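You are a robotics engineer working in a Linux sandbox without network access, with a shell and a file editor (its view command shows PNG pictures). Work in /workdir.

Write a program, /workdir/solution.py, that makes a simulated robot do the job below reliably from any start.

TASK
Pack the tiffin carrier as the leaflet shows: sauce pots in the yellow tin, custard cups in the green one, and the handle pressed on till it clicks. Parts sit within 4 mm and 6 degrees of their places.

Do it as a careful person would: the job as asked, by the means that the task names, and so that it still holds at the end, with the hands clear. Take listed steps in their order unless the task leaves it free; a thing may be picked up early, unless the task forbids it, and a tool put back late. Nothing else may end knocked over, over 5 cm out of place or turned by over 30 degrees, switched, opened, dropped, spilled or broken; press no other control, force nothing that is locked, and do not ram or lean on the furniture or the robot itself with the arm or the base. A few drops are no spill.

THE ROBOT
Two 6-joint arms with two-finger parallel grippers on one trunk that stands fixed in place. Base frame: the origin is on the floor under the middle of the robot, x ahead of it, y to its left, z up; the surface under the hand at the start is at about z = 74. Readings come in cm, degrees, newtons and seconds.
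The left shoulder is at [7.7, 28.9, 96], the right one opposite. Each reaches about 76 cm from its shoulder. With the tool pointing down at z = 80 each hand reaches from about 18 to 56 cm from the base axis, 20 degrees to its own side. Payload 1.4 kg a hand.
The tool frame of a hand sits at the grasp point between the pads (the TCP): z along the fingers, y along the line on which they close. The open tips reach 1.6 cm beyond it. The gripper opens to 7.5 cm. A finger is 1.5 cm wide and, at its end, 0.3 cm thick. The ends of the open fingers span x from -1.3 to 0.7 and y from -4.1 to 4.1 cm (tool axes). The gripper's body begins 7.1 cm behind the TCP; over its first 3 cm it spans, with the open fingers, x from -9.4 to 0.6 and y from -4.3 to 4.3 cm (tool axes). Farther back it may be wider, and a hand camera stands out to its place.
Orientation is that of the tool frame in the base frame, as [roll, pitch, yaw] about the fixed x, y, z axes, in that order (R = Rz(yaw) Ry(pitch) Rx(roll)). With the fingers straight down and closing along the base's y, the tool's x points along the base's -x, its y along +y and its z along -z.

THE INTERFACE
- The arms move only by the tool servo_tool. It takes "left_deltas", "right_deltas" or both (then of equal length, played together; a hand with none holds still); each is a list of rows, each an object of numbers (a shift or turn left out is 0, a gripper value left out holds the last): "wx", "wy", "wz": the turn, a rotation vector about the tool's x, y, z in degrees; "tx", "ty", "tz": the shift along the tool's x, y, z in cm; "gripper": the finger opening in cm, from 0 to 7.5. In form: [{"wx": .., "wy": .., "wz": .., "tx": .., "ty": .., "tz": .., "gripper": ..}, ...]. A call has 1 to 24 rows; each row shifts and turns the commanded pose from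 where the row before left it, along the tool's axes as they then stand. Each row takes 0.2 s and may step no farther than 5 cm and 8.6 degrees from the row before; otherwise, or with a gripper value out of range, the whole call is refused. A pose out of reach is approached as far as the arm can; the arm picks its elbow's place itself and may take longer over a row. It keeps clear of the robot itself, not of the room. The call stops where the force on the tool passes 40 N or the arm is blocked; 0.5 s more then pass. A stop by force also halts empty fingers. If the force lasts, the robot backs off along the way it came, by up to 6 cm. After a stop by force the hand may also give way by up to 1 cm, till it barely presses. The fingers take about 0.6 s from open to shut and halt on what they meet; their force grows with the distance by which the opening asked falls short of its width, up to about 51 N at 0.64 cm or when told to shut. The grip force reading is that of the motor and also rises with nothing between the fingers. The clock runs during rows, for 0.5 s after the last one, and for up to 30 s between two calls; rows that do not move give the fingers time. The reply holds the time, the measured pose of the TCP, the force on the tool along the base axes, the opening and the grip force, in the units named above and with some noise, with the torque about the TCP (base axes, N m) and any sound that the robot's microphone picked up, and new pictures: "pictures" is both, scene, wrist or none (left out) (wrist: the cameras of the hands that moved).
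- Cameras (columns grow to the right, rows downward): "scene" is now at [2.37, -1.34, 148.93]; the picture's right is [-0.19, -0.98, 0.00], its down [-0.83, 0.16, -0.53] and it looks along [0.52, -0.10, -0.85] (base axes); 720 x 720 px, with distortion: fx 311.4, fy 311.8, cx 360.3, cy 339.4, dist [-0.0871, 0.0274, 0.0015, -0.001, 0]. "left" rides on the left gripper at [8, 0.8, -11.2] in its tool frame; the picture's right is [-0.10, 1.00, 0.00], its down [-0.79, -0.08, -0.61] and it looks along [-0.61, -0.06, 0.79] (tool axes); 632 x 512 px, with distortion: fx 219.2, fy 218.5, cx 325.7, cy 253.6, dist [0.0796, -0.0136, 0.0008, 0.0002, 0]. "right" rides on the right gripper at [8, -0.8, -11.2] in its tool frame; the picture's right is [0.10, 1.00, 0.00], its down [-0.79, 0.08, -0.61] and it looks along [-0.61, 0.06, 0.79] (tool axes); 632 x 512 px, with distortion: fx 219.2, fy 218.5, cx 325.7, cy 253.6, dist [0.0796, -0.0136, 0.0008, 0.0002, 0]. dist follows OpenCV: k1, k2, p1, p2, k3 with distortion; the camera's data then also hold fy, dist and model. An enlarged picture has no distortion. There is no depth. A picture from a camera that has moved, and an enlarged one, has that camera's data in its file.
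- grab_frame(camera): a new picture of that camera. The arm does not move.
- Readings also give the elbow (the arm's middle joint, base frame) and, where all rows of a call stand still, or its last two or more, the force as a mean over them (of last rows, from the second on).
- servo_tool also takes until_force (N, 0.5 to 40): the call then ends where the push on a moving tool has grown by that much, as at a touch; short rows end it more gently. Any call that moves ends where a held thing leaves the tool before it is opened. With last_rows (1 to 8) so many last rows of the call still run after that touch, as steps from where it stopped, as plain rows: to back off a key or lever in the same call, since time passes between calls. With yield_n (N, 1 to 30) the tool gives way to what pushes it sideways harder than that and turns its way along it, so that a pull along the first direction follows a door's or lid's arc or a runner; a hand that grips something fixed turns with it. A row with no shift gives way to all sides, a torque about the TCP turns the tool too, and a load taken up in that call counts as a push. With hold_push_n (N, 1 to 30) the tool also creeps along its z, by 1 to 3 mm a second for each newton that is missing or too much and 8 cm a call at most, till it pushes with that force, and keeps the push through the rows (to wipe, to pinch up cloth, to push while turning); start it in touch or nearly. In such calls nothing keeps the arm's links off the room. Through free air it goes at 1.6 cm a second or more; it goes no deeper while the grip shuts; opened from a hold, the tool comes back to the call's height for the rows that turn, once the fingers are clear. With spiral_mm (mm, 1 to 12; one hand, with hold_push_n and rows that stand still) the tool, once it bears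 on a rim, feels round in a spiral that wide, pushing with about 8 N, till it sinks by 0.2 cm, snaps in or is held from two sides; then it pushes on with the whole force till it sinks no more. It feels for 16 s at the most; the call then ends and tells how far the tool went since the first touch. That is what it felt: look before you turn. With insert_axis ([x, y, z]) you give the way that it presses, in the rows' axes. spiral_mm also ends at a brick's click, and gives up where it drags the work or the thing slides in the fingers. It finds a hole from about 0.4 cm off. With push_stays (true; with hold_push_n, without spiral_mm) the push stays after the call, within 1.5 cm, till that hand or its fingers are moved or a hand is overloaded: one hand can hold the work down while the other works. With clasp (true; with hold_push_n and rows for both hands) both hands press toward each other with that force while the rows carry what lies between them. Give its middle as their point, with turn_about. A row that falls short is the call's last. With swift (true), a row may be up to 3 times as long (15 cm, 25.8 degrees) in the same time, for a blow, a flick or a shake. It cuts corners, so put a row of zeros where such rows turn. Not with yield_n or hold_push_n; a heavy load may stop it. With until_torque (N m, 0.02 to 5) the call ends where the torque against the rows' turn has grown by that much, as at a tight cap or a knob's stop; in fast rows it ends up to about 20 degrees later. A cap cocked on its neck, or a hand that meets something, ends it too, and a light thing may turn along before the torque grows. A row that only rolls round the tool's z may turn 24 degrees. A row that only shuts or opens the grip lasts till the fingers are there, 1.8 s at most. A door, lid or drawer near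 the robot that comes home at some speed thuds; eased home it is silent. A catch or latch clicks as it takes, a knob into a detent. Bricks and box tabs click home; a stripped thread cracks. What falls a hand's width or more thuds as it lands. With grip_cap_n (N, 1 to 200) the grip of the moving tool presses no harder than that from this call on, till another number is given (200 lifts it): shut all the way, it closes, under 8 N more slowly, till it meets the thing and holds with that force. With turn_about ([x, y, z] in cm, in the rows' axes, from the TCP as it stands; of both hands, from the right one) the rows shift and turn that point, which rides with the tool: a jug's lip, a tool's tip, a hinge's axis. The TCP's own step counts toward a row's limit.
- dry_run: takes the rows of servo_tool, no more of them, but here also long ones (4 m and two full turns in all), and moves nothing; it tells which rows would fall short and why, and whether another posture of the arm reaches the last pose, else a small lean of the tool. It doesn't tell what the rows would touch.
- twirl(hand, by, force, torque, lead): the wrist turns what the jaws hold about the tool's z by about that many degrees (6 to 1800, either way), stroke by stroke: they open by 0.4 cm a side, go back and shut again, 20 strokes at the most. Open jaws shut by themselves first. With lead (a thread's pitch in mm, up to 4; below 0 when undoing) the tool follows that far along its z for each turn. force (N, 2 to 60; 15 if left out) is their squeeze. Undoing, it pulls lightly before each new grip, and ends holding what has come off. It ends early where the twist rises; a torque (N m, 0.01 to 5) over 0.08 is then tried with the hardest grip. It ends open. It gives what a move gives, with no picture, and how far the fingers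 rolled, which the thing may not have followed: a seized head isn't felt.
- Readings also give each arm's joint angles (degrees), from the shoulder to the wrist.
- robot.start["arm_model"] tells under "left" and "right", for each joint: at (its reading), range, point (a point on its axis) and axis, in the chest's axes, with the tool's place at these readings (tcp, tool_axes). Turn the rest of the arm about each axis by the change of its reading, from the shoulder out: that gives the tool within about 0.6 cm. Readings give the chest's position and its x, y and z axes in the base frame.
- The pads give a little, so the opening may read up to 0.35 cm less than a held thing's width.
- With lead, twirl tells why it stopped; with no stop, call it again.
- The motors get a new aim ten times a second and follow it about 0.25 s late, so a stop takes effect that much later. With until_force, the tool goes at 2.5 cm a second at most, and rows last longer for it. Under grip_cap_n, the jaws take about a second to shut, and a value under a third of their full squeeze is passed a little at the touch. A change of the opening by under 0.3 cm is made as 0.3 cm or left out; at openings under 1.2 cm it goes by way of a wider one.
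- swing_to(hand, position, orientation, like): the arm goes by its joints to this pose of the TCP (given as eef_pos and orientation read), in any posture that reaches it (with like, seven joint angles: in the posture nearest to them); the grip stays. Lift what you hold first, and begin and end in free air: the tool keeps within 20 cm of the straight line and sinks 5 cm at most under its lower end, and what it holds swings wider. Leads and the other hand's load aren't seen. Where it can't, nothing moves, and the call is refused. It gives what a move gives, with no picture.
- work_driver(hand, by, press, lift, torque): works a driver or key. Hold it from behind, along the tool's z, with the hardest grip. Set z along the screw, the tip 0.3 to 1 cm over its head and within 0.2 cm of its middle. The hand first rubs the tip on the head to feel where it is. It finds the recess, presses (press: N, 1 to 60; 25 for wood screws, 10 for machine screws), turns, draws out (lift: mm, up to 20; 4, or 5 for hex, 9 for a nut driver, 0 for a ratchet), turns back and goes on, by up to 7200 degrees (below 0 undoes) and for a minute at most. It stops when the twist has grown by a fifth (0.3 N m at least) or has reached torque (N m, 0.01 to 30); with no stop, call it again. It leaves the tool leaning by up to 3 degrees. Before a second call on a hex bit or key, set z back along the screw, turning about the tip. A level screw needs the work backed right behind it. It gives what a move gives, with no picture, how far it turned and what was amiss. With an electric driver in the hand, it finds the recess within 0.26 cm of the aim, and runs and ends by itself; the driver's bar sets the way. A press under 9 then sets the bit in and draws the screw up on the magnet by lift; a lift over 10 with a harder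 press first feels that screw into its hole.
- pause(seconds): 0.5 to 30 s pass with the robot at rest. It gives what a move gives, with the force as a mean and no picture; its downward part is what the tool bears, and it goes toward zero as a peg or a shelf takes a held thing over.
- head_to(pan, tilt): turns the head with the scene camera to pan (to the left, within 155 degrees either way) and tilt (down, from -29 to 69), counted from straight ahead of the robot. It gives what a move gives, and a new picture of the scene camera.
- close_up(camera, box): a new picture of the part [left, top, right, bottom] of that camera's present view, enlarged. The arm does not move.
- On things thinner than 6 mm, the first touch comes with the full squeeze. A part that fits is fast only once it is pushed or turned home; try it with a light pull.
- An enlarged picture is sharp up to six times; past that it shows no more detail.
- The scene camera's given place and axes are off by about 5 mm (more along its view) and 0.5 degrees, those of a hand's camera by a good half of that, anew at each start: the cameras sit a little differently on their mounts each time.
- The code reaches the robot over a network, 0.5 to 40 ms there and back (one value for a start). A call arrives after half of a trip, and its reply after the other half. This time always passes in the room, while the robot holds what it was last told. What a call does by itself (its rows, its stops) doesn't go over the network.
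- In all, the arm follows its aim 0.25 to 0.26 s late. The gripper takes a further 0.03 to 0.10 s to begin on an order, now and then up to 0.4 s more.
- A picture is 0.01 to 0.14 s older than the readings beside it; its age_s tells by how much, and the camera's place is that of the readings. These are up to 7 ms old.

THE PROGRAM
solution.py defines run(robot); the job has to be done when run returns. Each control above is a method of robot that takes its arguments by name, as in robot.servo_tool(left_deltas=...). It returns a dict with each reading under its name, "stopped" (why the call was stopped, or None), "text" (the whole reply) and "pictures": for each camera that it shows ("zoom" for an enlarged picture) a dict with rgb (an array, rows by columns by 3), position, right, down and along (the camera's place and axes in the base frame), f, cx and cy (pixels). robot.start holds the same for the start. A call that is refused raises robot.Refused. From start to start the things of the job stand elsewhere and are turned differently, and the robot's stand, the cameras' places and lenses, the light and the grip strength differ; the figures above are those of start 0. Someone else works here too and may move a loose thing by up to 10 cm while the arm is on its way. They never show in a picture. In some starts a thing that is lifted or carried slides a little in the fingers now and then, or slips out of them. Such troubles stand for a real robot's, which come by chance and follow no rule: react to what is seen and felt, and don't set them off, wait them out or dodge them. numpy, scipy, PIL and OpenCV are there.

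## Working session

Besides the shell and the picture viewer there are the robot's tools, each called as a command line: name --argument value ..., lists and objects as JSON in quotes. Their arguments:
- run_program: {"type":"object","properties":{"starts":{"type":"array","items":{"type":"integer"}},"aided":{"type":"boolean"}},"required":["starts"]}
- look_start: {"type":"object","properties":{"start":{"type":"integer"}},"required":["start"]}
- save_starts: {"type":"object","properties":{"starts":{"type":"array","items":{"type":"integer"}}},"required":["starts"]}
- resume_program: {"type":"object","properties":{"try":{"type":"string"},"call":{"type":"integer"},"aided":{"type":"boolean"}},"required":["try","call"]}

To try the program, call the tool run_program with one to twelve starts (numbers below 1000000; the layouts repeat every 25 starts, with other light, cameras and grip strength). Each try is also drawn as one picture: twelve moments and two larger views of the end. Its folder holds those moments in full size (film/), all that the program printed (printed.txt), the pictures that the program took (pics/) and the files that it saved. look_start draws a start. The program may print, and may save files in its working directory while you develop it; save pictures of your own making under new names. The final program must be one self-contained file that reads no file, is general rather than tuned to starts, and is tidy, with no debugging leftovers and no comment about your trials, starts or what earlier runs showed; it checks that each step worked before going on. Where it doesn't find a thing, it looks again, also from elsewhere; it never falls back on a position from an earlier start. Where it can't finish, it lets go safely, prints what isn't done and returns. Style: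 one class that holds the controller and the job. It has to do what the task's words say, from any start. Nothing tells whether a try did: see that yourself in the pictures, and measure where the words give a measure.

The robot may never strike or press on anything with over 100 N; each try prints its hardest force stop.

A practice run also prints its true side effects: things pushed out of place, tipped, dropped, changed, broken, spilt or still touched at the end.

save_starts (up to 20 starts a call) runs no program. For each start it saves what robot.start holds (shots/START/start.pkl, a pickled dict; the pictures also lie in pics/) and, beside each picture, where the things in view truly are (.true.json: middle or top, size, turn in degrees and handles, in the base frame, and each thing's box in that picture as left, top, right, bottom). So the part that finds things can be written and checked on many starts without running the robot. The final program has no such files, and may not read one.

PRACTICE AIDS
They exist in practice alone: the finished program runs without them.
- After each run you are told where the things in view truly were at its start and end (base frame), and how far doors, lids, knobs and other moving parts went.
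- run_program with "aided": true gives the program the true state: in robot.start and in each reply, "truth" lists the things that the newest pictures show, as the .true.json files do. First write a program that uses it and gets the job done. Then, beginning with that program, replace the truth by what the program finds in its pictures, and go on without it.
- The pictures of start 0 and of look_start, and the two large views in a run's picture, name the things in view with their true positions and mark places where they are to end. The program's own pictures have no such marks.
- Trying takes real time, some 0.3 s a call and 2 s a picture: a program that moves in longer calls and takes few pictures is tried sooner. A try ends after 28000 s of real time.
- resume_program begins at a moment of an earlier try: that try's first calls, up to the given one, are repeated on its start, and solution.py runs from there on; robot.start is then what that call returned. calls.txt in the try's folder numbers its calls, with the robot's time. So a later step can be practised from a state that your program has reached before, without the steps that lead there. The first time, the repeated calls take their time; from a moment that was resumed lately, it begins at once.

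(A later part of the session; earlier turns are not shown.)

```bash
cd /workdir; ls; wc -l src/*; cat build.sh; cat solution.py; cat src/1_geometry.py src/2_shapes.py src/3_matching.py
```

```text
__pycache__
build.sh
ctx
dev
lg
mont.py
pics
runs
shots
sm
solution.py
src
src_bak025
start0
tiffin.py
  131 src/1_geometry.py
  209 src/2_shapes.py
  189 src/3_matching.py
  288 src/4_motion.py
  307 src/5_seeing.py
  170 src/6_planning.py
  328 src/7_job.py
 1622 total
#!/bin/sh
cd /workdir; cat src/[0-9]*.py > tiffin.py
import sys; sys.path.insert(0,'/workdir/dev')
from spy import *
"""Packs the tiffin carrier in the leaflet's order and presses its handle on.

Lengths are in cm and angles in degrees. A pose is a 4 x 4 matrix. A part's own frame lies in the middle
of its underside, with z up and x along the line of the rods. The world is what the scene camera sees;
the hands' errors against it are estimated from the pictures as the job goes on.
"""
import contextlib
import itertools
import math

import cv2
import numpy as np
from numpy.linalg import inv, norm
from scipy.spatial import ConvexHull
from scipy.spatial.transform import Rotation

X, Y, Z = np.eye(3)

SIDE = {"left": 1, "right": -1}
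UPPER_ARM, FOREARM, ELBOW_BEND, WRIST = 26.4, 25.224, 13.79, 7.4
TCP_FROM_WRIST = np.array([4.4, 0.0, 16.64])
JOINT_MIN = np.array([-100.0, -80.0, 26.0, -88.0, 15.0, -118.0])
JOINT_MAX = np.array([100.0, 110.0, 165.0, 88.0, 165.0, 118.0])
STICK_SLIP = np.array([0.05, 0.08, 0.1, 0.3, 0.08, 0.08])
STIFFNESS = np.array([120.0, 120.0, 110.0, 20.0, 20.0, 17.0])  # N cm for a degree
PLATE_FRONT, PLATE_TOP, COLUMN_RADIUS = 15.5, 85.5, 6.5
STRETCHED = 55.0  # under this elbow angle, small moves grow rough
PARKED = np.array([-45.0, -14.0, 94.0, 82.0, 90.0, 0.0])

ROD_X, ROD_TOP, SLOT_X = 6.8, 17.7, 2.65
TIN_FLOOR, TIN_RIM, LUG_BOTTOM = 0.72, 5.0, 3.2
GRIP_Z, GRIP_RADIUS = 4.75, 1.0
SEATS = {"blue tin": 0.79, "yellow tin": 5.27, "green tin": 9.75, "lid": 14.12, "handle": 16.4}
REGRASP_COST = 2.0
SIZE_ERROR = 0.005
STEPS = ("blue tin", "yellow tin", "first pot", "second pot", "green tin", "first cup", "second cup", "lid", "handle")
HOLDER = {"pot": "yellow tin", "cup": "green tin"}
TINS = ("blue tin", "yellow tin", "green tin")
KIND = {"frame": "frame", "blue tin": "rice tin", "yellow tin": "tin", "first pot": "pot", "second pot": "pot",
        "green tin": "tin", "first cup": "cup", "second cup": "cup", "lid": "lid", "handle": "handle",
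        "peg board": "board"}


# ---------------------------------------------------------------- poses and the arms' geometry

def unit(v):
    return v / norm(v, axis=-1, keepdims=True)


def pose(rotation, position=(0, 0, 0)):
    m = np.eye(4)
    m[:3, :3], m[:3, 3] = rotation, position
    return m


def shift(v):
    return pose(np.eye(3), v)


def turn(axis, degrees):
    return pose(cv2.Rodrigues(axis * math.radians(degrees))[0])


def apply(m, points):
    return points @ m[:3, :3].T + m[:3, 3]


def change(a, b, point=np.zeros(3)):
    """Shift of a body's point and turn of the body, in world axes, from pose a to pose b."""
    spin = Rotation.from_matrix(b[:3, :3] @ a[:3, :3].T).as_rotvec(degrees=True)
    return np.r_[apply(b, point) - apply(a, point), spin]


def changed(a, step, point=np.zeros(3)):
    """The pose that lies this change away from a."""
    pivot = apply(a, point)
    return shift(pivot + step[:3]) @ turn(step[3:], 1) @ shift(-pivot) @ a


def yaw(m):
    return math.degrees(math.atan2(m[1, 0], m[0, 0]))


def lean(m):
    return math.degrees(math.acos(min(1.0, max(-1.0, m[2, 2]))))


def shoulder(hand):
    return np.array([6.0, 30.0 * SIDE[hand], 96.0])


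def forward(hand, q):
    """The tool's pose at the joint angles q."""
    side = SIDE[hand]
    angles = np.radians([q[1], q[1] + q[2] - ELBOW_BEND, q[1] + q[2] + q[3]])
    links = np.array([UPPER_ARM, FOREARM, WRIST])
    wrist = [2 + links @ np.sin(angles), 0, links @ np.cos(angles)]
    return (shift(shoulder(hand)) @ turn(Z, -side * q[0]) @ shift(wrist) @ turn(Y, q[1] + q[2] + q[3])
            @ turn(X, side * (90 - q[4])) @ turn(Z, -side * q[5]) @ shift(TCP_FROM_WRIST))


def backward(hand, tool):
    """The elbow-up joint angles for a tool pose, regardless of their limits; None where it is out of reach."""
    side = SIDE[hand]
    x, y, z = apply(tool, -TCP_FROM_WRIST) - shoulder(hand)
    azimuth = math.degrees(math.atan2(y, x))
    r = turn(Z, -azimuth) @ tool
    pitch = math.atan2(r[0, 2], r[2, 2]) % (2 * math.pi)
    out, up = math.hypot(x, y) - 2 - WRIST * math.sin(pitch), z - WRIST * math.cos(pitch)
    cosine = (out ** 2 + up ** 2 - UPPER_ARM ** 2 - FOREARM ** 2) / (2 * UPPER_ARM * FOREARM)
    if abs(cosine) > 1:
        return None
    elbow = math.acos(cosine)
    upper = math.atan2(out, up) - math.atan2(FOREARM * math.sin(elbow), UPPER_ARM + FOREARM * cosine)
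    upper, elbow, pitch, swing, roll = np.degrees(
        [upper, elbow, pitch, math.asin(np.clip(-r[1, 2], -1, 1)), math.atan2(r[1, 0], r[1, 1])])
    elbow += ELBOW_BEND
    return np.array([-side * azimuth, upper, elbow, pitch - upper - elbow, 90 - side * swing, -side * roll])


def link_poses(hand, q):
    """The poses of the upper arm and of the forearm, each with its z along it."""
    upper = shift(shoulder(hand)) @ turn(Z, -SIDE[hand] * q[0]) @ shift(2 * X) @ turn(Y, q[1])
    return upper, upper @ shift(UPPER_ARM * Z) @ turn(Y, q[2] - ELBOW_BEND)


def dead_band(q):
    """About how far a joint's aim has to be turned back before friction lets the joint follow."""
    return np.array([0.62, 1.6 + 0.9 * math.sin(math.radians(q[1])), 1.8, 1.3, 1.2, 1.0])


# ---------------------------------------------------------------- models of the parts and of the hand
# An edge sample is a row of: point (3), tangent (3), radius of the rod whose outline it is, contrast
# (-1: brighter inside, 1: darker inside, 0: either) and where it shows (1: near side, -1: far side, 0: both).

def ring(radius, z, count, x=0.0, contrast=0, side=0, rounding=0.0):
    angles = (np.arange(count) + 0.5) * 2 * np.pi / count
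    out = np.c_[np.cos(angles), np.sin(angles), np.zeros(count)]
    return np.c_[radius * out + [x, 0, z], np.cross(Z, out), np.tile([rounding, contrast, side], (count, 1))]


def line(a, b, count, contrast=0, radius=0.0):
    a, b = np.array(a, float), np.array(b, float)
    share = (np.arange(count)[:, None] + 0.5) / count
    return np.c_[a + share * (b - a), np.tile(np.r_[unit(b - a), radius, contrast, 0], (count, 1))]


def polyline(corners, counts, contrast=0):
    return np.vstack([line(a, b, count, contrast) for a, b, count in zip(corners, corners[1:], counts)])


def flanks(a, b, radius, count, contrast=0):
    return np.vstack([line(a, b, count, contrast, radius), line(b, a, count, contrast, radius)])


def hoops(radius, heights, x=0.0, count=None):
    return np.vstack([ring(radius, z, count or int(14 * radius) + 4, x)[:, :3] for z in heights])


def lattice(xs, ys, zs):
    return np.array(list(itertools.product(xs, ys, zs)), float)


def solid(points):
    """The planes that bound the points' convex hull."""
    return np.unique(np.round(ConvexHull(points).equations, 4), axis=0)


def drum(radius, bottom, top, x=0.0):
    return hoops(radius, (bottom, top), x, 24 if radius > 3 else 12)


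def shape(edges, pieces, cloud, symmetry=180, bowls=()):
    """Edges to match, convex pieces that hide things (bowls: those open on top) and a cloud to keep clear of."""
    cloud = np.vstack(cloud)
    centre = (cloud.min(0) + cloud.max(0)) / 2
    return {"edges": np.vstack(edges), "pieces": pieces, "solids": [solid(piece) for piece in pieces], "bowls": bowls,
            "cloud": cloud, "centre": centre, "size": norm(cloud - centre, axis=1).max(),
            "turns": range(0, 360, symmetry)}


def moved_edges(m, edges):
    return np.c_[apply(m, edges[:, :3]), edges[:, 3:6] @ m[:3, :3].T, edges[:, 6:]]


def assembly(parts):
    """One shape made of several, given as pairs of shape and pose."""
    pieces, bowls = [], []
    for model, place in parts:
        bowls += [len(pieces) + index for index in model["bowls"]]
        pieces += [apply(place, piece) for piece in model["pieces"]]
    return shape([moved_edges(place, model["edges"]) for model, place in parts], pieces,
                 [apply(place, model["cloud"]) for model, place in parts], bowls=bowls)


def tin_shape(divided, covered=False):
    edges = [flanks([0, 0, 0.8], [0, 0, 4.4], 5.5, 8)]
    if covered:
        edges += [ring(5.53, 4.79, 50, contrast=1, side=1), ring(5.49, 4.97, 50, contrast=-1, side=1)]
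    else:
        edges += [ring(5.23, 4.72, 70, contrast=-1, side=-1), ring(5.3, 5.02, 70, contrast=-1, side=1),
                  ring(5.53, 4.85, 50, side=1), ring(5.5, 4.98, 50, side=-1), ring(5.5, 0.52, 40, side=1)]
    pieces, cloud = [drum(5.35, 0.5, 4.87)], [hoops(5.5, (0.5, 2, 3.5, 5)), hoops(5.2, (2, 3.5, 5))]
    for s in (-1, 1):
        edges += [ring(1.1, 4.22, 24, s * ROD_X), ring(0.43, 4.22, 16, s * ROD_X, contrast=1),
                  ring(1.1, 3.24, 12, s * ROD_X, side=1)]
        pieces.append(drum(1.1, 3.24, 4.22, s * ROD_X))
        cloud.append(hoops(1.1, (3.2, 4.2), s * ROD_X))
        if divided:
            edges.append(line([0.14 * s, -4.9 * s, 3.2], [0.14 * s, 4.9 * s, 3.2], 20, contrast=-1))
            cloud.append(lattice([0.14 * s], np.linspace(-5, 5, 21), (2, 3.2)))
    return shape(edges, pieces, cloud, bowls=[] if covered else [0])


def frame_shape():
    edges, pieces = [ring(5.4, 0.55, 70, contrast=-1)], [drum(5.38, 0, 0.55)]
    cloud = [hoops(radius, [0.5]) for radius in (1.5, 3.5, 5.4)]
    for s in (-1, 1):
        tab = np.array([[5.6, -1.07, 0.42], [7.87, -1.07, 0.42], [7.87, 1.07, 0.42], [5.6, 1.07, 0.42]]) * [s, s, 1]
        edges += [polyline(tab, (6, 6, 6), contrast=-1), ring(0.2, 17.4, 8, s * ROD_X, side=-1),
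                  flanks([s * ROD_X, 0, 1], [s * ROD_X, 0, 17.2], 0.28, 30)]
        pieces += [drum(0.25, 0, 17.4, s * ROD_X), np.vstack([tab * [1, 1, 0], tab * [1, 1, 0.95]])]
        cloud += [tab * [1, 1, 0], hoops(0.3, np.linspace(0.5, ROD_TOP, 36), s * ROD_X, 4)]
    return shape(edges, pieces, cloud)


def pot_shape():
    edges = [ring(2.0, 2.9, 40, side=1), ring(2.1, 2.85, 40, side=-1), ring(1.81, 0.05, 40, side=1),
             ring(2.1, 2.1, 30, side=1), flanks([0, 0, 2.2], [0, 0, 2.75], 2.1, 4),
             flanks([0, 0, 0.2], [0, 0, 2], 1.87, 6)]
    return shape(edges, [drum(2.05, 2.2, 2.8), drum(1.75, 0, 2.2)], [hoops(2.1, (0, 1.5, 2.9)), hoops(1, [2.9])], 15)


def cup_shape():
    edges = [ring(2.11, 2.7, 50), ring(1.95, 2.7, 40, side=1), ring(1.9, 2.32, 40, side=-1),
             ring(2.08, 2.44, 36, contrast=-1, side=1), ring(2.08, 2.05, 36, contrast=1, side=1),
             ring(1.3, 0.95, 30, side=1, rounding=0.68), flanks([0, 0, 1.2], [0, 0, 2.6], 2.09, 6)]
    cloud = [hoops(2.1, (0, 1.5, 2.7)), hoops(1, [2.7])]
    return shape(edges, [drum(1.98, 1.2, 2.65), drum(1.4, 0, 1.2)], cloud, 15, bowls=[0])


def lid_shape():
    edges = [ring(5.52, 0.88, 90, contrast=-1), ring(5.51, 0.62, 60, contrast=-1, side=1),
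             ring(1.04, 3.02, 24, contrast=1, side=-1), ring(1.04, 1.37, 24, contrast=1, side=1),
             flanks([0, 0, 1.5], [0, 0, 2.9], 1.04, 6)]
    cloud = [hoops(5.5, (0, 0.9)), hoops(3.5, [1.0]), hoops(1.05, (1.5, 3.2))]
    return shape(edges, [drum(0.9, 1, 3.1), np.vstack([drum(5.4, 0.1, 0.8), drum(1, 1, 1.25)])], cloud, 15)


def handle_shape():
    length, width, under, over = 7.65, 0.85, 1.38, 1.68
    along = shift(Z * GRIP_Z) @ turn(Y, 90)
    edges = [flanks([-3.75, 0, GRIP_Z], [3.75, 0, GRIP_Z], GRIP_RADIUS, 14)]
    pieces = [lattice((-length, length), (-width, width), (under, over)),
              apply(along, drum(GRIP_RADIUS - 0.03, -4.05, 4.05))]
    cloud = [lattice(np.linspace(-length, length, 31), (-width, width), (under, over)),
             apply(along, hoops(GRIP_RADIUS, np.linspace(-4, 4, 13), count=12))]
    for s in (-1, 1):
        edges += [line([-length, s * width, z], [length, s * width, z], 14) for z in (under, over)]
        edges += [line([s * length, -width, z], [s * length, width, z], 3) for z in (under, over)]
        end = moved_edges(along, ring(0.8, s * 4.03, 10))
        wire = np.array([[5.67, 0, 1.8], [5.67, 0, 3.66], [5.52, 0, 4.2], [5.12, 0, 4.6], [4.58, 0, GRIP_Z],
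                         [4.1, 0, GRIP_Z]]) * [s, 1, 1]
        edges += [flanks(a, b, 0.26, count) for a, b, count in zip(wire, wire[1:], (8, 2, 2, 2, 2))]
        edges += [end, ring(0.79, -0.02, 20, s * ROD_X), flanks([s * ROD_X, 0, 0.15], [s * ROD_X, 0, 1.3], 0.79, 5)]
        pieces.append(drum(0.76, 0, under, s * ROD_X))
        cloud += [hoops(0.8, (0, 0.7), s * ROD_X), wire, lattice([5.67 * s], [0], (2.4, 3))]
    return shape(edges, pieces, cloud)


def board_shape():
    top = np.array([[8.5, -2.5, 1], [8.5, 2.5, 1], [-8.5, 2.5, 1], [-8.5, -2.5, 1], [8.5, -2.5, 1]])
    edges = [polyline(top, (10, 30, 10, 30))]
    edges += [flanks([s * ROD_X, 0, 1.1], [s * ROD_X, 0, 2.2], 0.25, 4) for s in (-1, 1)]
    cloud = [lattice(np.linspace(-8.5, 8.5, 35), np.linspace(-2.5, 2.5, 11), [1]), top * [1, 1, 0]]
    cloud += [hoops(0.25, (1.6, 2.3), s * ROD_X) for s in (-1, 1)]
    return shape(edges, [lattice((-8.5, 8.5), (-2.5, 2.5), (0, 0.95))], cloud)


def finger_outline(opening):
    """The edges of both fingers as the hand's camera sees them, in the tool's frame."""
    corners = np.array([[-4.47, 0.19, -2.86], [-1.63, 0, 0.29], [-0.44, 0, 1.6], [0.53, 0.03, 1.6], [0.6, 0.27, 1.6],
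                        [0.62, 0.74, -1.15], [0.62, 1.79, -3.63]]) + Y * opening / 2
    edges = [polyline(corners * [1, s, 1], (14, 7, 4, 3, 10, 14)) for s in (-1, 1)]
    return shape(edges, [], [corners, corners * [1, -1, 1]])


def hand_pieces(hand, opening):
    """Corners of the convex pieces of a hand: the fingers' sections, body, wrist, camera stalk and camera."""
    sections = [(1.6, -0.44, 0.3), (-1.15, -2.9, 0.75), (-4, -6.3, 2.0), (-5, -9, 2.3), (-7.1, -9.4, 2.3)]
    layers = [lattice((back, 0.6), (opening / 2, opening / 2 + thick), [z]) for z, back, thick in sections]
    pieces = [np.vstack(pair) * [1, s, 1] for s in (-1, 1) for pair in zip(layers, layers[1:])]
    y = 0.8 * SIDE[hand]
    return pieces + [lattice((-9.4, 0.6), (-4.3, 4.3), (-10.5, -7.1)), hoops(4.2, (-28, -10.5), -4.4, 10),
                     lattice((-1, 7), (y - 0.7, y + 0.7), (-13, -11.3)),
                     lattice((6.4, 10), (y - 1.6, y + 1.6), (-13.3, -9.7))]


def pinch(x, y, lowest, heading, tilt):
    """A tool pose with its pads over (x, y), its tips down to lowest and its fingers leaning towards heading."""
    tool = turn(Z, heading) @ turn(Y, 180 - tilt)
    pad = apply(tool, np.array([-0.15, 0, 0.8]))
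    tip = apply(tool, np.array([[-0.44, 0, 1.6], [0.6, 0, 1.6]]))[:, 2].min()
    return shift([x - pad[0], y - pad[1], lowest - tip]) @ tool


def grasp_of(tool, width, play, force, cost):
    """A way to hold a part: the tool's pose in the part's frame, the width held and the fingers' play on each side."""
    return {"tool": tool, "width": width, "play": play, "force": force, "cost": cost}


def handle_grasp(roll, tilt):
    tool = shift(Z * GRIP_Z) @ turn(X, roll) @ pinch(0, 0, -0.55, 0, tilt)
    return grasp_of(tool, 2 * GRIP_RADIUS, 0.6, 200, abs(roll) / 60 + tilt / 25)


def grasps(kind):
    """The ways to hold a kind of part."""
    def wall(lowest, cost):
        return [grasp_of(turn(Z, -s * 8) @ pinch(0, s * 5.35, lowest, 0, tilt), 0.3, 0.9, 200, cost + abs(tilt) / 25)
                for s in (-1, 1) for tilt in (0, 10, 20, 30, 40)]

    tilts = (-8, 0, 8, 16, 25, 35, 45, 52)
    if kind == "rice tin":
        return wall(3.7, 0)
    if kind == "tin":
        return wall(2.6, 2) + [grasp_of(pinch(0, 0, 1.5, 90, tilt), 0.3, 1.0, 200, abs(tilt - 15) / 25)
                               for tilt in (0, 8, 16, 25, 35, 45)]
    if kind in ("pot", "cup"):
        lowest, force = (1.45, 15) if kind == "pot" else (1.25, 10)
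        return [grasp_of(pinch(0, 0, lowest, 0, tilt), 4.2, 0.7, force, (tilt / 22) ** 2) for tilt in tilts]
    if kind == "lid":
        return [grasp_of(pinch(0, 0, 1.6, 0, tilt), 2.1, 1.0, 40, abs(tilt - 10) / 25) for tilt in tilts]
    if kind == "frame":
        return [grasp_of(pinch(ROD_X, 0, 12.5, heading, tilt), 0.6, 1.2, 200, abs(tilt - 16) / 25)
                for heading in (-90, 90) for tilt in (8, 16, 25, 35)]
    return [handle_grasp(roll, tilt) for size in (0, 30, 60, 70, 80, 90, 105, 120) for roll in {-size, size}
            for tilt in (0, 15, 30, 45)]


# ---------------------------------------------------------------- matching models with pictures

def picture_pose(picture):
    return pose(np.c_[picture["right"], picture["down"], picture["along"]], picture["position"])


def pixels(picture, points):
    """Where points, given in the camera's frame, show in the picture."""
    depth = np.maximum(points[..., 2], 0.1)
    x, y = points[..., 0] / depth, points[..., 1] / depth
    if picture.get("dist") is not None:
        k1, k2, p1, p2, k3 = picture["dist"]
        r2 = x * x + y * y
        gain = 1 + r2 * (k1 + r2 * (k2 + r2 * k3))
        x, y = x * gain + 2 * p1 * x * y + p2 * (r2 + 2 * x * x), y * gain + p1 * (r2 + 2 * y * y) + 2 * p2 * x * y
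    return np.stack([picture["f"] * x + picture["cx"], picture.get("fy", picture["f"]) * y + picture["cy"]], -1)


def sample(image, uv):
    uv = uv.astype(np.float32)
    return cv2.remap(image, uv[..., 0], uv[..., 1], cv2.INTER_LINEAR, borderMode=cv2.BORDER_REPLICATE)


def view_of(picture, camera):
    """An undistorted picture, smoothed for finding edges, with its camera's pose in the world."""
    image = cv2.GaussianBlur(picture["rgb"].astype(np.float32), (0, 0), 0.9)
    return {"image": image, "camera": camera, "f": picture["f"], "cx": picture["cx"], "cy": picture["cy"]}


def stitch(pictures):
    """One picture made of close-ups that were taken from the same camera pose."""
    f = pictures[0]["f"]
    lows = np.array([-np.array([p["cx"], p["cy"]]) * f / p["f"] for p in pictures])
    highs = lows + [(np.array(p["rgb"].shape[1::-1]) - 1) * f / p["f"] for p in pictures]
    size = (highs.max(0) - lows.min(0)).astype(int)
    rgb = None
    for picture, low in zip(pictures, lows - lows.min(0)):
        warp = np.c_[np.eye(2) * f / picture["f"], low]
        border = cv2.BORDER_REPLICATE if rgb is None else cv2.BORDER_TRANSPARENT
        rgb = cv2.warpAffine(picture["rgb"], warp, tuple(size), dst=rgb, borderMode=border)
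    return {"rgb": rgb, "f": f, "cx": -lows[:, 0].min(), "cy": -lows[:, 1].min()}


def hidden(points, eye, model):
    """Which points a model hides from the eye, both given in the model's frame; a camera's own housing hides none."""
    out = np.zeros(len(points), bool)
    way, far = unit(eye - points), norm(eye - points, axis=1)
    for index, planes in enumerate(model["solids"]):
        if (planes[:, :3] @ eye + planes[:, 3]).max() < 1.5:
            continue
        rate = way @ planes[:, :3].T
        crossing = -(points @ planes[:, :3].T + planes[:, 3] + 0.03) / np.where(abs(rate) < 1e-9, 1e-9, rate)
        leave = np.where(rate >= 0, crossing, np.inf)
        enter = np.maximum(np.where(rate < 0, crossing, -np.inf).max(1), 0)
        hit = np.minimum(leave.min(1), far) - enter > 0.05
        if index in model["bowls"]:
            hit &= (enter > 0) | (planes[leave.argmin(1), 2] < 0.99)
        out |= hit
    return out


def in_sight(view, points, blockers):
    """Which world points lie inside the picture and behind none of the blockers, pairs of model and pose."""
    seen = apply(inv(view["camera"]), points)
    uv = pixels(view, seen)
    ok = (seen[:, 2] > 1) & (uv > 3).all(1) & (uv < np.array(view["image"].shape[1::-1]) - 4).all(1)
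    eye = view["camera"][:3, 3]
    rays = unit(points - eye)
    for model, place in blockers:
        near = ok & (norm(np.cross(rays, apply(place, model["centre"]) - eye), axis=1) < model["size"] + 0.5)
        if near.any():
            back = inv(place)
            ok[near] = ~hidden(apply(back, points[near]), apply(back, eye), model)
    return ok


def outline(view, model, place, blockers=()):
    """The model's edge samples that show in the view: world points, pixels, normals in the picture, contrasts."""
    edges = model["edges"]
    tangents, radii = edges[:, 3:6], edges[:, 6:7]
    to_eye = apply(inv(place), view["camera"][:3, 3]) - edges[:, :3]
    across = to_eye - tangents * (to_eye * tangents).sum(1, keepdims=True)
    share = np.clip(radii / norm(across, axis=1, keepdims=True), 0, 1)
    across = unit(across)
    points = apply(place, edges[:, :3] + radii * (share * across + np.sqrt(1 - share ** 2) * np.cross(tangents, across)))
    ok = edges[:, 8] * (np.cross(tangents, Z) * to_eye).sum(1) >= 0
    ok[ok] = in_sight(view, points[ok], [(model, place), *blockers])
    points, to_camera = points[ok], inv(view["camera"])
    uv = pixels(view, apply(to_camera, points))
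    ahead = pixels(view, apply(to_camera, points + 0.01 * tangents[ok] @ place[:3, :3].T))
    return points, uv, unit(ahead - uv + 1e-9)[:, ::-1] * [-1, 1], edges[ok, 7]


def edge_strength(gradient, contrast):
    return np.where(contrast != 0, np.maximum(contrast * gradient.mean(-1), 0), np.sqrt((gradient ** 2).mean(-1)))


def nearest_edges(view, uv, normals, contrasts, reach):
    """For each sample, the offset along its normal to the likeliest edge within reach pixels, and a weight."""
    offsets = np.arange(-reach - 2, reach + 3)
    rays = uv[:, None] + offsets[:, None] * normals[:, None]
    sideways = normals[:, None, ::-1] * [1.5, -1.5]
    profile = sum(sample(view["image"], rays + s * sideways) for s in (-1, 0, 1)) / 3
    strength = edge_strength((profile[:, 2:] - profile[:, :-2]) / 2, contrasts[:, None])
    before, peak, after = strength[:, :-2], strength[:, 1:-1], strength[:, 2:]
    weight = np.where((peak >= before) & (peak > after) & (peak > 2), peak / (peak + 8), 0)
    best = np.arange(len(uv)), (weight * np.exp(-(offsets[2:-2] / reach) ** 2)).argmax(1)
    fraction = 0.5 * (before - after)[best] / np.minimum((before - 2 * peak + after)[best], -1e-6)
    return offsets[2:-2][best[1]] + np.clip(fraction, -0.5, 0.5), weight[best]


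def slide(view, model, place, radius, blockers=()):
    """Slides the model across the view, by up to radius, to where its outline meets the most edges."""
    _, uv, normals, contrasts = outline(view, model, place, blockers)
    ray = apply(inv(view["camera"]) @ place, model["centre"])
    reach = radius * view["f"] / ray[2]
    step = max(2, round(reach / 22))
    steps = np.arange(-round(reach / step), round(reach / step) + 1) * step
    if step not in view:
        view[step] = np.gradient(cv2.GaussianBlur(view["image"], (0, 0), 0.6 * step), axis=(0, 1))
    down, right = view[step]
    score = np.zeros((len(steps), len(steps)))
    for (u, v), normal, contrast in zip(np.round(uv).astype(int), normals, contrasts):
        window = np.ix_(np.clip(v + steps, 0, down.shape[0] - 1), np.clip(u + steps, 0, down.shape[1] - 1))
        strength = edge_strength(normal[0] * right[window] + normal[1] * down[window], contrast)
        score += strength / (strength + 10 / step)
    row, column = np.unravel_index(score.argmax(), score.shape)
    moved = np.array([steps[column], steps[row], 0]) * ray[2] / view["f"]
    return shift(view["camera"][:3, :3] @ moved) @ place


def fit(view, model, guess, spread, blockers=(), reaches=(10, 7, 5, 3, 3), start=None):
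    """Fits the model's edges to the view, near a guess whose six errors have the given spread.

    Blur makes a thing look a little larger or smaller than it is, so its size is a seventh unknown.
    Returns the pose, the share of edge samples that were met and the information that the view holds on the pose.
    """
    place = guess if start is None else start
    prior = np.diag(1 / np.r_[spread, SIZE_ERROR] ** 2)
    for reach in reaches:
        points, uv, normals, contrasts = outline(view, model, place, blockers)
        if len(points) < 20:
            return guess, 0.0, np.zeros((6, 6))
        offsets, weights = nearest_edges(view, uv, normals, contrasts, reach)
        seen = apply(inv(view["camera"]), points)
        slope = np.c_[normals, -(normals * seen[:, :2]).sum(1) / seen[:, 2]] * view["f"] / seen[:, 2:]
        slope = slope @ view["camera"][:3, :3].T
        levers = points - apply(place, model["centre"])
        jacobian = np.c_[slope, np.radians(np.cross(levers, slope)), (levers * slope).sum(1)]
        pull, step = prior @ np.r_[change(place, guess, model["centre"]), 0], np.zeros(7)
        for scale in (reach / 2, reach / 4, reach / 5):
            trust = weights / (1 + ((offsets - jacobian @ step) / scale) ** 2) ** 2 / (reach / 3) ** 2
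            information = jacobian.T @ (trust[:, None] * jacobian)
            step = np.linalg.solve(information + prior, jacobian.T @ (trust * offsets) + pull)
        place = changed(place, step[:6], model["centre"])
    information -= np.outer(information[6], information[6]) / (information[6, 6] + prior[6, 6])
    return place, np.mean((abs(offsets - jacobian @ step) < 1.2) & (weights > 0.2)), information[:6, :6]


def agreement(view, model, place, blockers=()):
    """How well the model's edges lie on edges of the view, from 0 to 1, without any fitting."""
    _, uv, normals, contrasts = outline(view, model, place, blockers)
    if len(uv) < 20:
        return 0.0
    offsets, weights = nearest_edges(view, uv, normals, contrasts, 4)
    return np.mean(weights * np.exp(-(offsets / 3) ** 2))


def peaks(score, apart, count):
    """Rows and columns of the highest maxima of a score that lie apart from each other."""
    score = score.copy()
    for _ in range(count):
        row, column = np.unravel_index(score.argmax(), score.shape)
        yield row, column
        cv2.circle(score, (int(column), int(row)), int(apart), float(score.min()), -1)


def circle_score(image, radius):
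    """For each pixel, how much of a circle of this radius around it lies on edges."""
    down, across = np.gradient(cv2.GaussianBlur(image, (0, 0), 1.0), axis=(0, 1))
    score = np.zeros(image.shape[:2], np.float32)
    for angle in np.linspace(0, np.pi, 18, endpoint=False):
        c, s = math.cos(angle), math.sin(angle)
        strength = np.sqrt(((c * down + s * across) ** 2).mean(-1))
        for sign in (-1, 1):
            score += np.roll(strength / (strength + 6), (round(sign * radius * c), round(sign * radius * s)), (0, 1))
    return score
```

```bash
cd /workdir; cat src/4_motion.py
```

```text
def body_of(pieces):
    """A hand, with what it holds, as convex pieces for measuring gaps and for hiding things."""
    solids = [solid(piece) for piece in pieces]
    corners = np.vstack(pieces)
    centre = (corners.min(0) + corners.max(0)) / 2
    return {"solids": solids, "bowls": (), "planes": np.vstack(solids), "corners": corners, "centre": centre,
            "firsts": np.cumsum([0] + [len(planes) for planes in solids[:-1]]),
            "size": norm(corners - centre, axis=1).max(), "low": corners.min(0) - 3, "high": corners.max(0) + 3}


def gap(body, tool, cloud):
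    """The gap between a body at a tool pose and a cloud of points, up to 3."""
    points = (cloud - tool[:3, 3]) @ tool[:3, :3]
    points = points[((points > body["low"]) & (points < body["high"])).all(1)]
    if not len(points):
        return 3.0
    heights = body["planes"][:, :3] @ points.T + body["planes"][:, 3:]
    return min(3.0, np.maximum.reduceat(heights, body["firsts"]).min())


class TiffinPacker:
    """The arms' controller and the job. A step that goes wrong raises RuntimeError and is then tried anew."""

    def __init__(self, robot):
        self.robot = robot
        self.reply = robot.start
        self.lenses = dict(robot.start["pictures"])
        self.shapes = {"frame": frame_shape(), "rice tin": tin_shape(False), "tin": tin_shape(True),
                       "pot": pot_shape(), "cup": cup_shape(), "lid": lid_shape(), "handle": handle_shape(),
                       "board": board_shape(), "covered tin": tin_shape(False, True),
                       "link": body_of([drum(4.3, -3, FOREARM + 3)])}
        self.bodies = {}
        self.arms = {}
        for hand in SIDE:
            read = self.read_joints(hand)
            self.arms[hand] = {
                "aim": read, "way": np.ones(6), "friction": np.ones(6), "opening": 7.5,
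                "mount": inv(forward(hand, read)) @ picture_pose(self.lenses[hand]),
                "error": np.zeros(9), "covariance": np.diag([2.0] * 3 + [3.0] * 3 + [0.7] * 3) ** 2, "seen at": None}
        self.levelling = np.eye(4)
        self.table = 74.0
        self.table_edge = np.array([30.0, -62.0])
        self.backdrop = np.zeros((0, 3))
        self.places = {}
        self.packed = {}
        self.held = None
        self.attempts = []
        self.daring = 0.0
        self.sounds = ""

    # ------------------------------------------------------------ moving the arms

    def read_joints(self, hand):
        rotation = Rotation.from_euler("xyz", self.reply[hand + "_orientation"], degrees=True).as_matrix()
        q = backward(hand, pose(rotation, self.reply[hand + "_eef_pos"]))
        return np.delete(self.reply[hand + "_joint angles"], 2) if q is None else q

    def tool(self, hand, q=None):
        """Where the tool truly is at these joint readings, or at the present ones."""
        error = self.arms[hand]["error"]
        return shift(error[6:]) @ forward(hand, (self.read_joints(hand) if q is None else q) + error[:6])

    def joints(self, hand, tool):
        """The joint readings that put the tool truly at a pose; None where the arm cannot."""
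        error = self.arms[hand]["error"]
        q = backward(hand, shift(-error[6:]) @ tool)
        if q is None:
            return None
        q -= error[:6]
        return q if ((q > JOINT_MIN) & (q < JOINT_MAX)).all() else None

    def jacobian(self, hand, point, q=None):
        """How a point of the tool shifts, and how the tool turns, for a degree of each joint."""
        q = self.read_joints(hand) if q is None else q
        return np.column_stack([change(self.tool(hand, q), self.tool(hand, q + step), point) for step in np.eye(6)])

    def servo(self, hand, rows, **options):
        self.reply = self.robot.servo_tool(**{hand + "_deltas": rows}, **options)
        self.sounds += self.reply.get("heard", "")
        trouble = self.reply["stopped"] or self.reply.get(hand + " hand out of reach, approached as far as the arm can")
        if trouble:
            self.arms[hand]["aim"] = self.read_joints(hand)
            if "left the tool" in trouble:
                self.held = None
            raise RuntimeError(f"the {hand} arm was stopped: {trouble}")

    def aim(self, hand, aims, **options):
        """Sends the arm's aim through these joint angles, in rows of an allowed length."""
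        arm, todo, rows = self.arms[hand], [*aims, aims[-1]], []
        last = arm["aim"]
        while todo:
            step = change(np.eye(4), inv(forward(hand, last)) @ forward(hand, todo[0]))
            if norm(step[:3]) > 4.5 or norm(step[3:]) > 8:
                todo.insert(0, (last + todo[0]) / 2)
                continue
            rows.append(dict(zip(("tx", "ty", "tz", "wx", "wy", "wz"), step.tolist())))
            last = todo.pop(0)
            if len(rows) == 24 or not todo:
                self.servo(hand, rows, **options)
                arm["aim"], rows = last, []

    def follow(self, hand, path, **options):
        """Takes the joint readings along a path, leading each joint by what its friction holds back."""
        arm, aims = self.arms[hand], []
        reached = self.read_joints(hand)
        lead = np.clip(arm["aim"] - reached, -8, 8)
        for target in path:
            turning = (target - reached) * arm["way"] < -0.06
            arm["way"] = np.where(turning, -arm["way"], arm["way"])
            lead = lead + turning * arm["way"] * arm["friction"] * dead_band(target)
            reached = np.where((target - reached) * arm["way"] > 0, target, reached)
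            aims.append(np.clip(reached + lead, JOINT_MIN - [5, 5, 10, 0, 5, 0], JOINT_MAX))
        self.aim(hand, aims, **options)

    def line(self, hand, start, end, step=1.0):
        """The joint path along a straight line between two tool poses; None where it leaves the arm's reach."""
        whole = change(start, end)
        count = max(1, math.ceil(max(norm(whole[:3]), norm(whole[3:]) / 3) / step))
        path = [self.joints(hand, changed(start, whole * k / count)) for k in range(1, count + 1)]
        return None if any(q is None for q in path) else path

    def go_straight(self, hand, end, step=1.0, **options):
        path = self.line(hand, self.tool(hand), end, step)
        if path is None:
            raise RuntimeError(f"the {hand} arm cannot reach its aim")
        self.follow(hand, path, **options)

    def nudge(self, hand, rest, jacobian):
        """Makes a small correction with those joints whose sticking spoils it least, and learns their friction."""
        arm, before = self.arms[hand], self.read_joints(hand)
        steps = [np.linalg.pinv(jacobian * used) @ rest for used in itertools.product((0, 1), repeat=6)]

        def spoilt(step):
            slip = STICK_SLIP * (abs(step) > 1e-6) * np.where(step * arm["way"] < 0, 1.6, 1) + 0.1 * abs(step)
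            return norm(rest - jacobian @ step) ** 2 + norm(jacobian * slip) ** 2

        step, way = min(steps[1:], key=spoilt), arm["way"]
        self.follow(hand, [before + step])
        short = (before + step - self.read_joints(hand)) * arm["way"] * (way != arm["way"])
        arm["friction"] = np.clip(arm["friction"] + 0.6 * short / dead_band(before), 0.4, 1.6)

    def settle(self, hand, end, tolerance):
        """Corrects the tool's pose until it, or the part it holds, is within the tolerance."""
        point = apply(self.held["hold"], self.model(self.held["name"])["centre"]) if self.held else np.zeros(3)
        weights = np.array([1, 1, 0.7, 0.05, 0.05, 0.1])
        tolerance *= 1 + max(STRETCHED - self.read_joints(hand)[2], 0) / 12
        for _ in range(6):
            rest = weights * change(self.tool(hand), end, point)
            if norm(rest) < tolerance:
                break
            if norm(rest) > 1:
                self.go_straight(hand, end, 1.5)
            else:
                self.nudge(hand, rest, weights[:, None] * self.jacobian(hand, point))

    def set_opening(self, hand, opening):
        self.arms[hand]["opening"] = opening
        if abs(self.reply[hand + "_opening"] - opening) > 0.15:
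            self.servo(hand, [{"gripper": opening}] * 2, grip_cap_n=200)

    # ------------------------------------------------------------ finding a clear way

    def model(self, name):
        return self.shapes[KIND[name]]

    def book(self, name, place):
        """Makes a part one with the frame, at a pose against it; None takes it out again."""
        self.packed = {key: value for key, value in {**self.packed, name: place}.items() if value is not None}
        self.places.pop(name, None)
        top = max([0] + [SEATS[key] for key in self.packed if key in SEATS])
        parts = [(self.model(key), value) if value[2, 3] > top - 0.5 or key == "lid"
                 else (self.shapes["covered tin"], value)
                 for key, value in self.packed.items() if key in SEATS or value[2, 3] > top]
        self.shapes["frame"] = assembly([(frame_shape(), np.eye(4))] + parts)

    def unbook(self, name):
        """Makes a packed part a thing of its own again."""
        place = self.places["frame"] @ self.packed[name]
        self.book(name, None)
        self.places[name] = place

    def standing(self, *but):
        """Name and pose of every known thing that is not in a hand; what is packed counts as part of the frame."""
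        return [(name, place) for name, place in self.places.items() if name not in but]

    def cloud(self, *but):
        return np.vstack([self.backdrop] + [apply(place, self.model(name)["cloud"])
                                            for name, place in self.standing(*but)])

    def body(self, hand, opening):
        key = hand, round(opening, 1)
        if key not in self.bodies:
            self.bodies[key] = body_of(hand_pieces(*key))
        return self.bodies[key]

    def room_gaps(self, body, tool):
        """A body's gaps to the table and to the wall beside the table."""
        low = apply(tool, body["corners"]).min(0)
        return low[2] - self.table, low[1] - (self.table_edge[1] - 3)

    def own_gap(self, hand, q):
        """A hand's gap, at these joint readings, to the plate that carries the arms and to its own arm's column."""
        corners = self.body(hand, 4.0)["corners"]
        x, y, z = apply(forward(hand, q), corners[corners[:, 2] > -14]).T
        column = np.hypot(x - shoulder(hand)[0], y - shoulder(hand)[1]) - COLUMN_RADIUS
        return min(np.maximum(x - PLATE_FRONT, z - PLATE_TOP).min(), column.min())

    def sweep(self, hand, start, end):
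        """A joint path between two tool poses that keeps a held part upright."""
        a, b = self.joints(hand, start), self.joints(hand, end)
        count = math.ceil(max(norm(start[:3, 3] - end[:3, 3]) / 2, abs(b - a).max() / 5, 1))
        path = []
        for share in (1 - np.cos(np.arange(1, count + 1) * np.pi / count)) / 2:
            q = a + share * (b - a)
            if self.held and self.held["name"] != "handle":
                tool = self.tool(hand, q)
                up = unit((1 - share) * start[2, :3] + share * end[2, :3])
                q = self.joints(hand, changed(tool, np.r_[0, 0, 0, np.degrees(np.cross(tool[:3, :3] @ up, Z))]))
                if q is None:
                    return None
            path.append(q)
        return path

    def raised(self, hand, tool, height):
        """The tool pose raised by a height, and drawn in towards the shoulder where the reach demands it."""
        inward = unit((shoulder(hand) - tool[:3, 3]) * [1, 1, 0])
        for back in (0, 3, 6, 10, 15) if height else (0,):
            via = shift(height * Z + back * inward) @ tool
            if self.joints(hand, shift(-inward * (height > 0)) @ via) is not None:
                return via
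        return None

    def route(self, hand, end, margin, detours):
        """The joint path to a tool pose that best keeps the margin: up, across and down; None if there is none."""
        start, cloud = self.tool(hand), self.cloud()
        pieces = hand_pieces(hand, self.arms[hand]["opening"])
        if self.held:
            pieces += [apply(self.held["hold"], piece) for piece in self.model(self.held["name"])["pieces"]]
        body = body_of(pieces)

        def room(tool):
            return min(gap(body, tool, cloud), *self.room_gaps(body, tool))

        tightest = min(room(start), room(end), 1.0) - 0.5

        def price(path):
            total = 0.0 if path else math.inf
            for q in path or ():
                clear = room(self.tool(hand, q))
                if clear < tightest:
                    return math.inf
                total += 10 * max(margin - clear, 0) ** 3 + 10 * max(2 - self.own_gap(hand, q), 0) ** 3
                total += (max(q[2] - 140, 0) / 5) ** 2
            return total

        def ways_out(tool):
            for height in (0, 4, 8, 13, 19):
                top = self.raised(hand, tool, height)
                up = None if top is None else self.line(hand, tool, top, 1.5)
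                cost = height + price(up)
                for aside in [np.zeros(3), *detours] if cost < math.inf else ():
                    onward = self.line(hand, top, shift(aside) @ top, 1.5) if aside.any() else []
                    if onward is not None:
                        yield cost + (norm(aside) + price(onward) if onward else 0), shift(aside) @ top, up + onward

        least, best = math.inf, None
        pairs = sorted(itertools.product(ways_out(start), ways_out(end)), key=lambda pair: pair[0][0] + pair[1][0])
        for (up_cost, top, up), (down_cost, over, down) in pairs[:300]:
            if up_cost + down_cost >= least:
                break
            across = self.sweep(hand, top, over)
            cost = up_cost + down_cost + price(across)
            if cost < least:
                least, best = cost, up + across + down[-2::-1] + [self.joints(hand, end)]
        return best

    def travel(self, hand, end, margin=2.5):
        path = self.route(hand, end, margin, ()) or self.route(hand, end, margin, hoops(12, (0, 7), count=6))
        if path is None:
            raise RuntimeError(f"the {hand} arm has no clear way")
        self.follow(hand, path)

    def park(self, hand, swing=0.0):
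        """Takes an empty hand out of the scene camera's sight."""
        q = PARKED + [swing, 0, 0, 0, 0, 0]
        if abs(self.read_joints(hand) - q).max() > 5:
            self.travel(hand, self.tool(hand, q))
```

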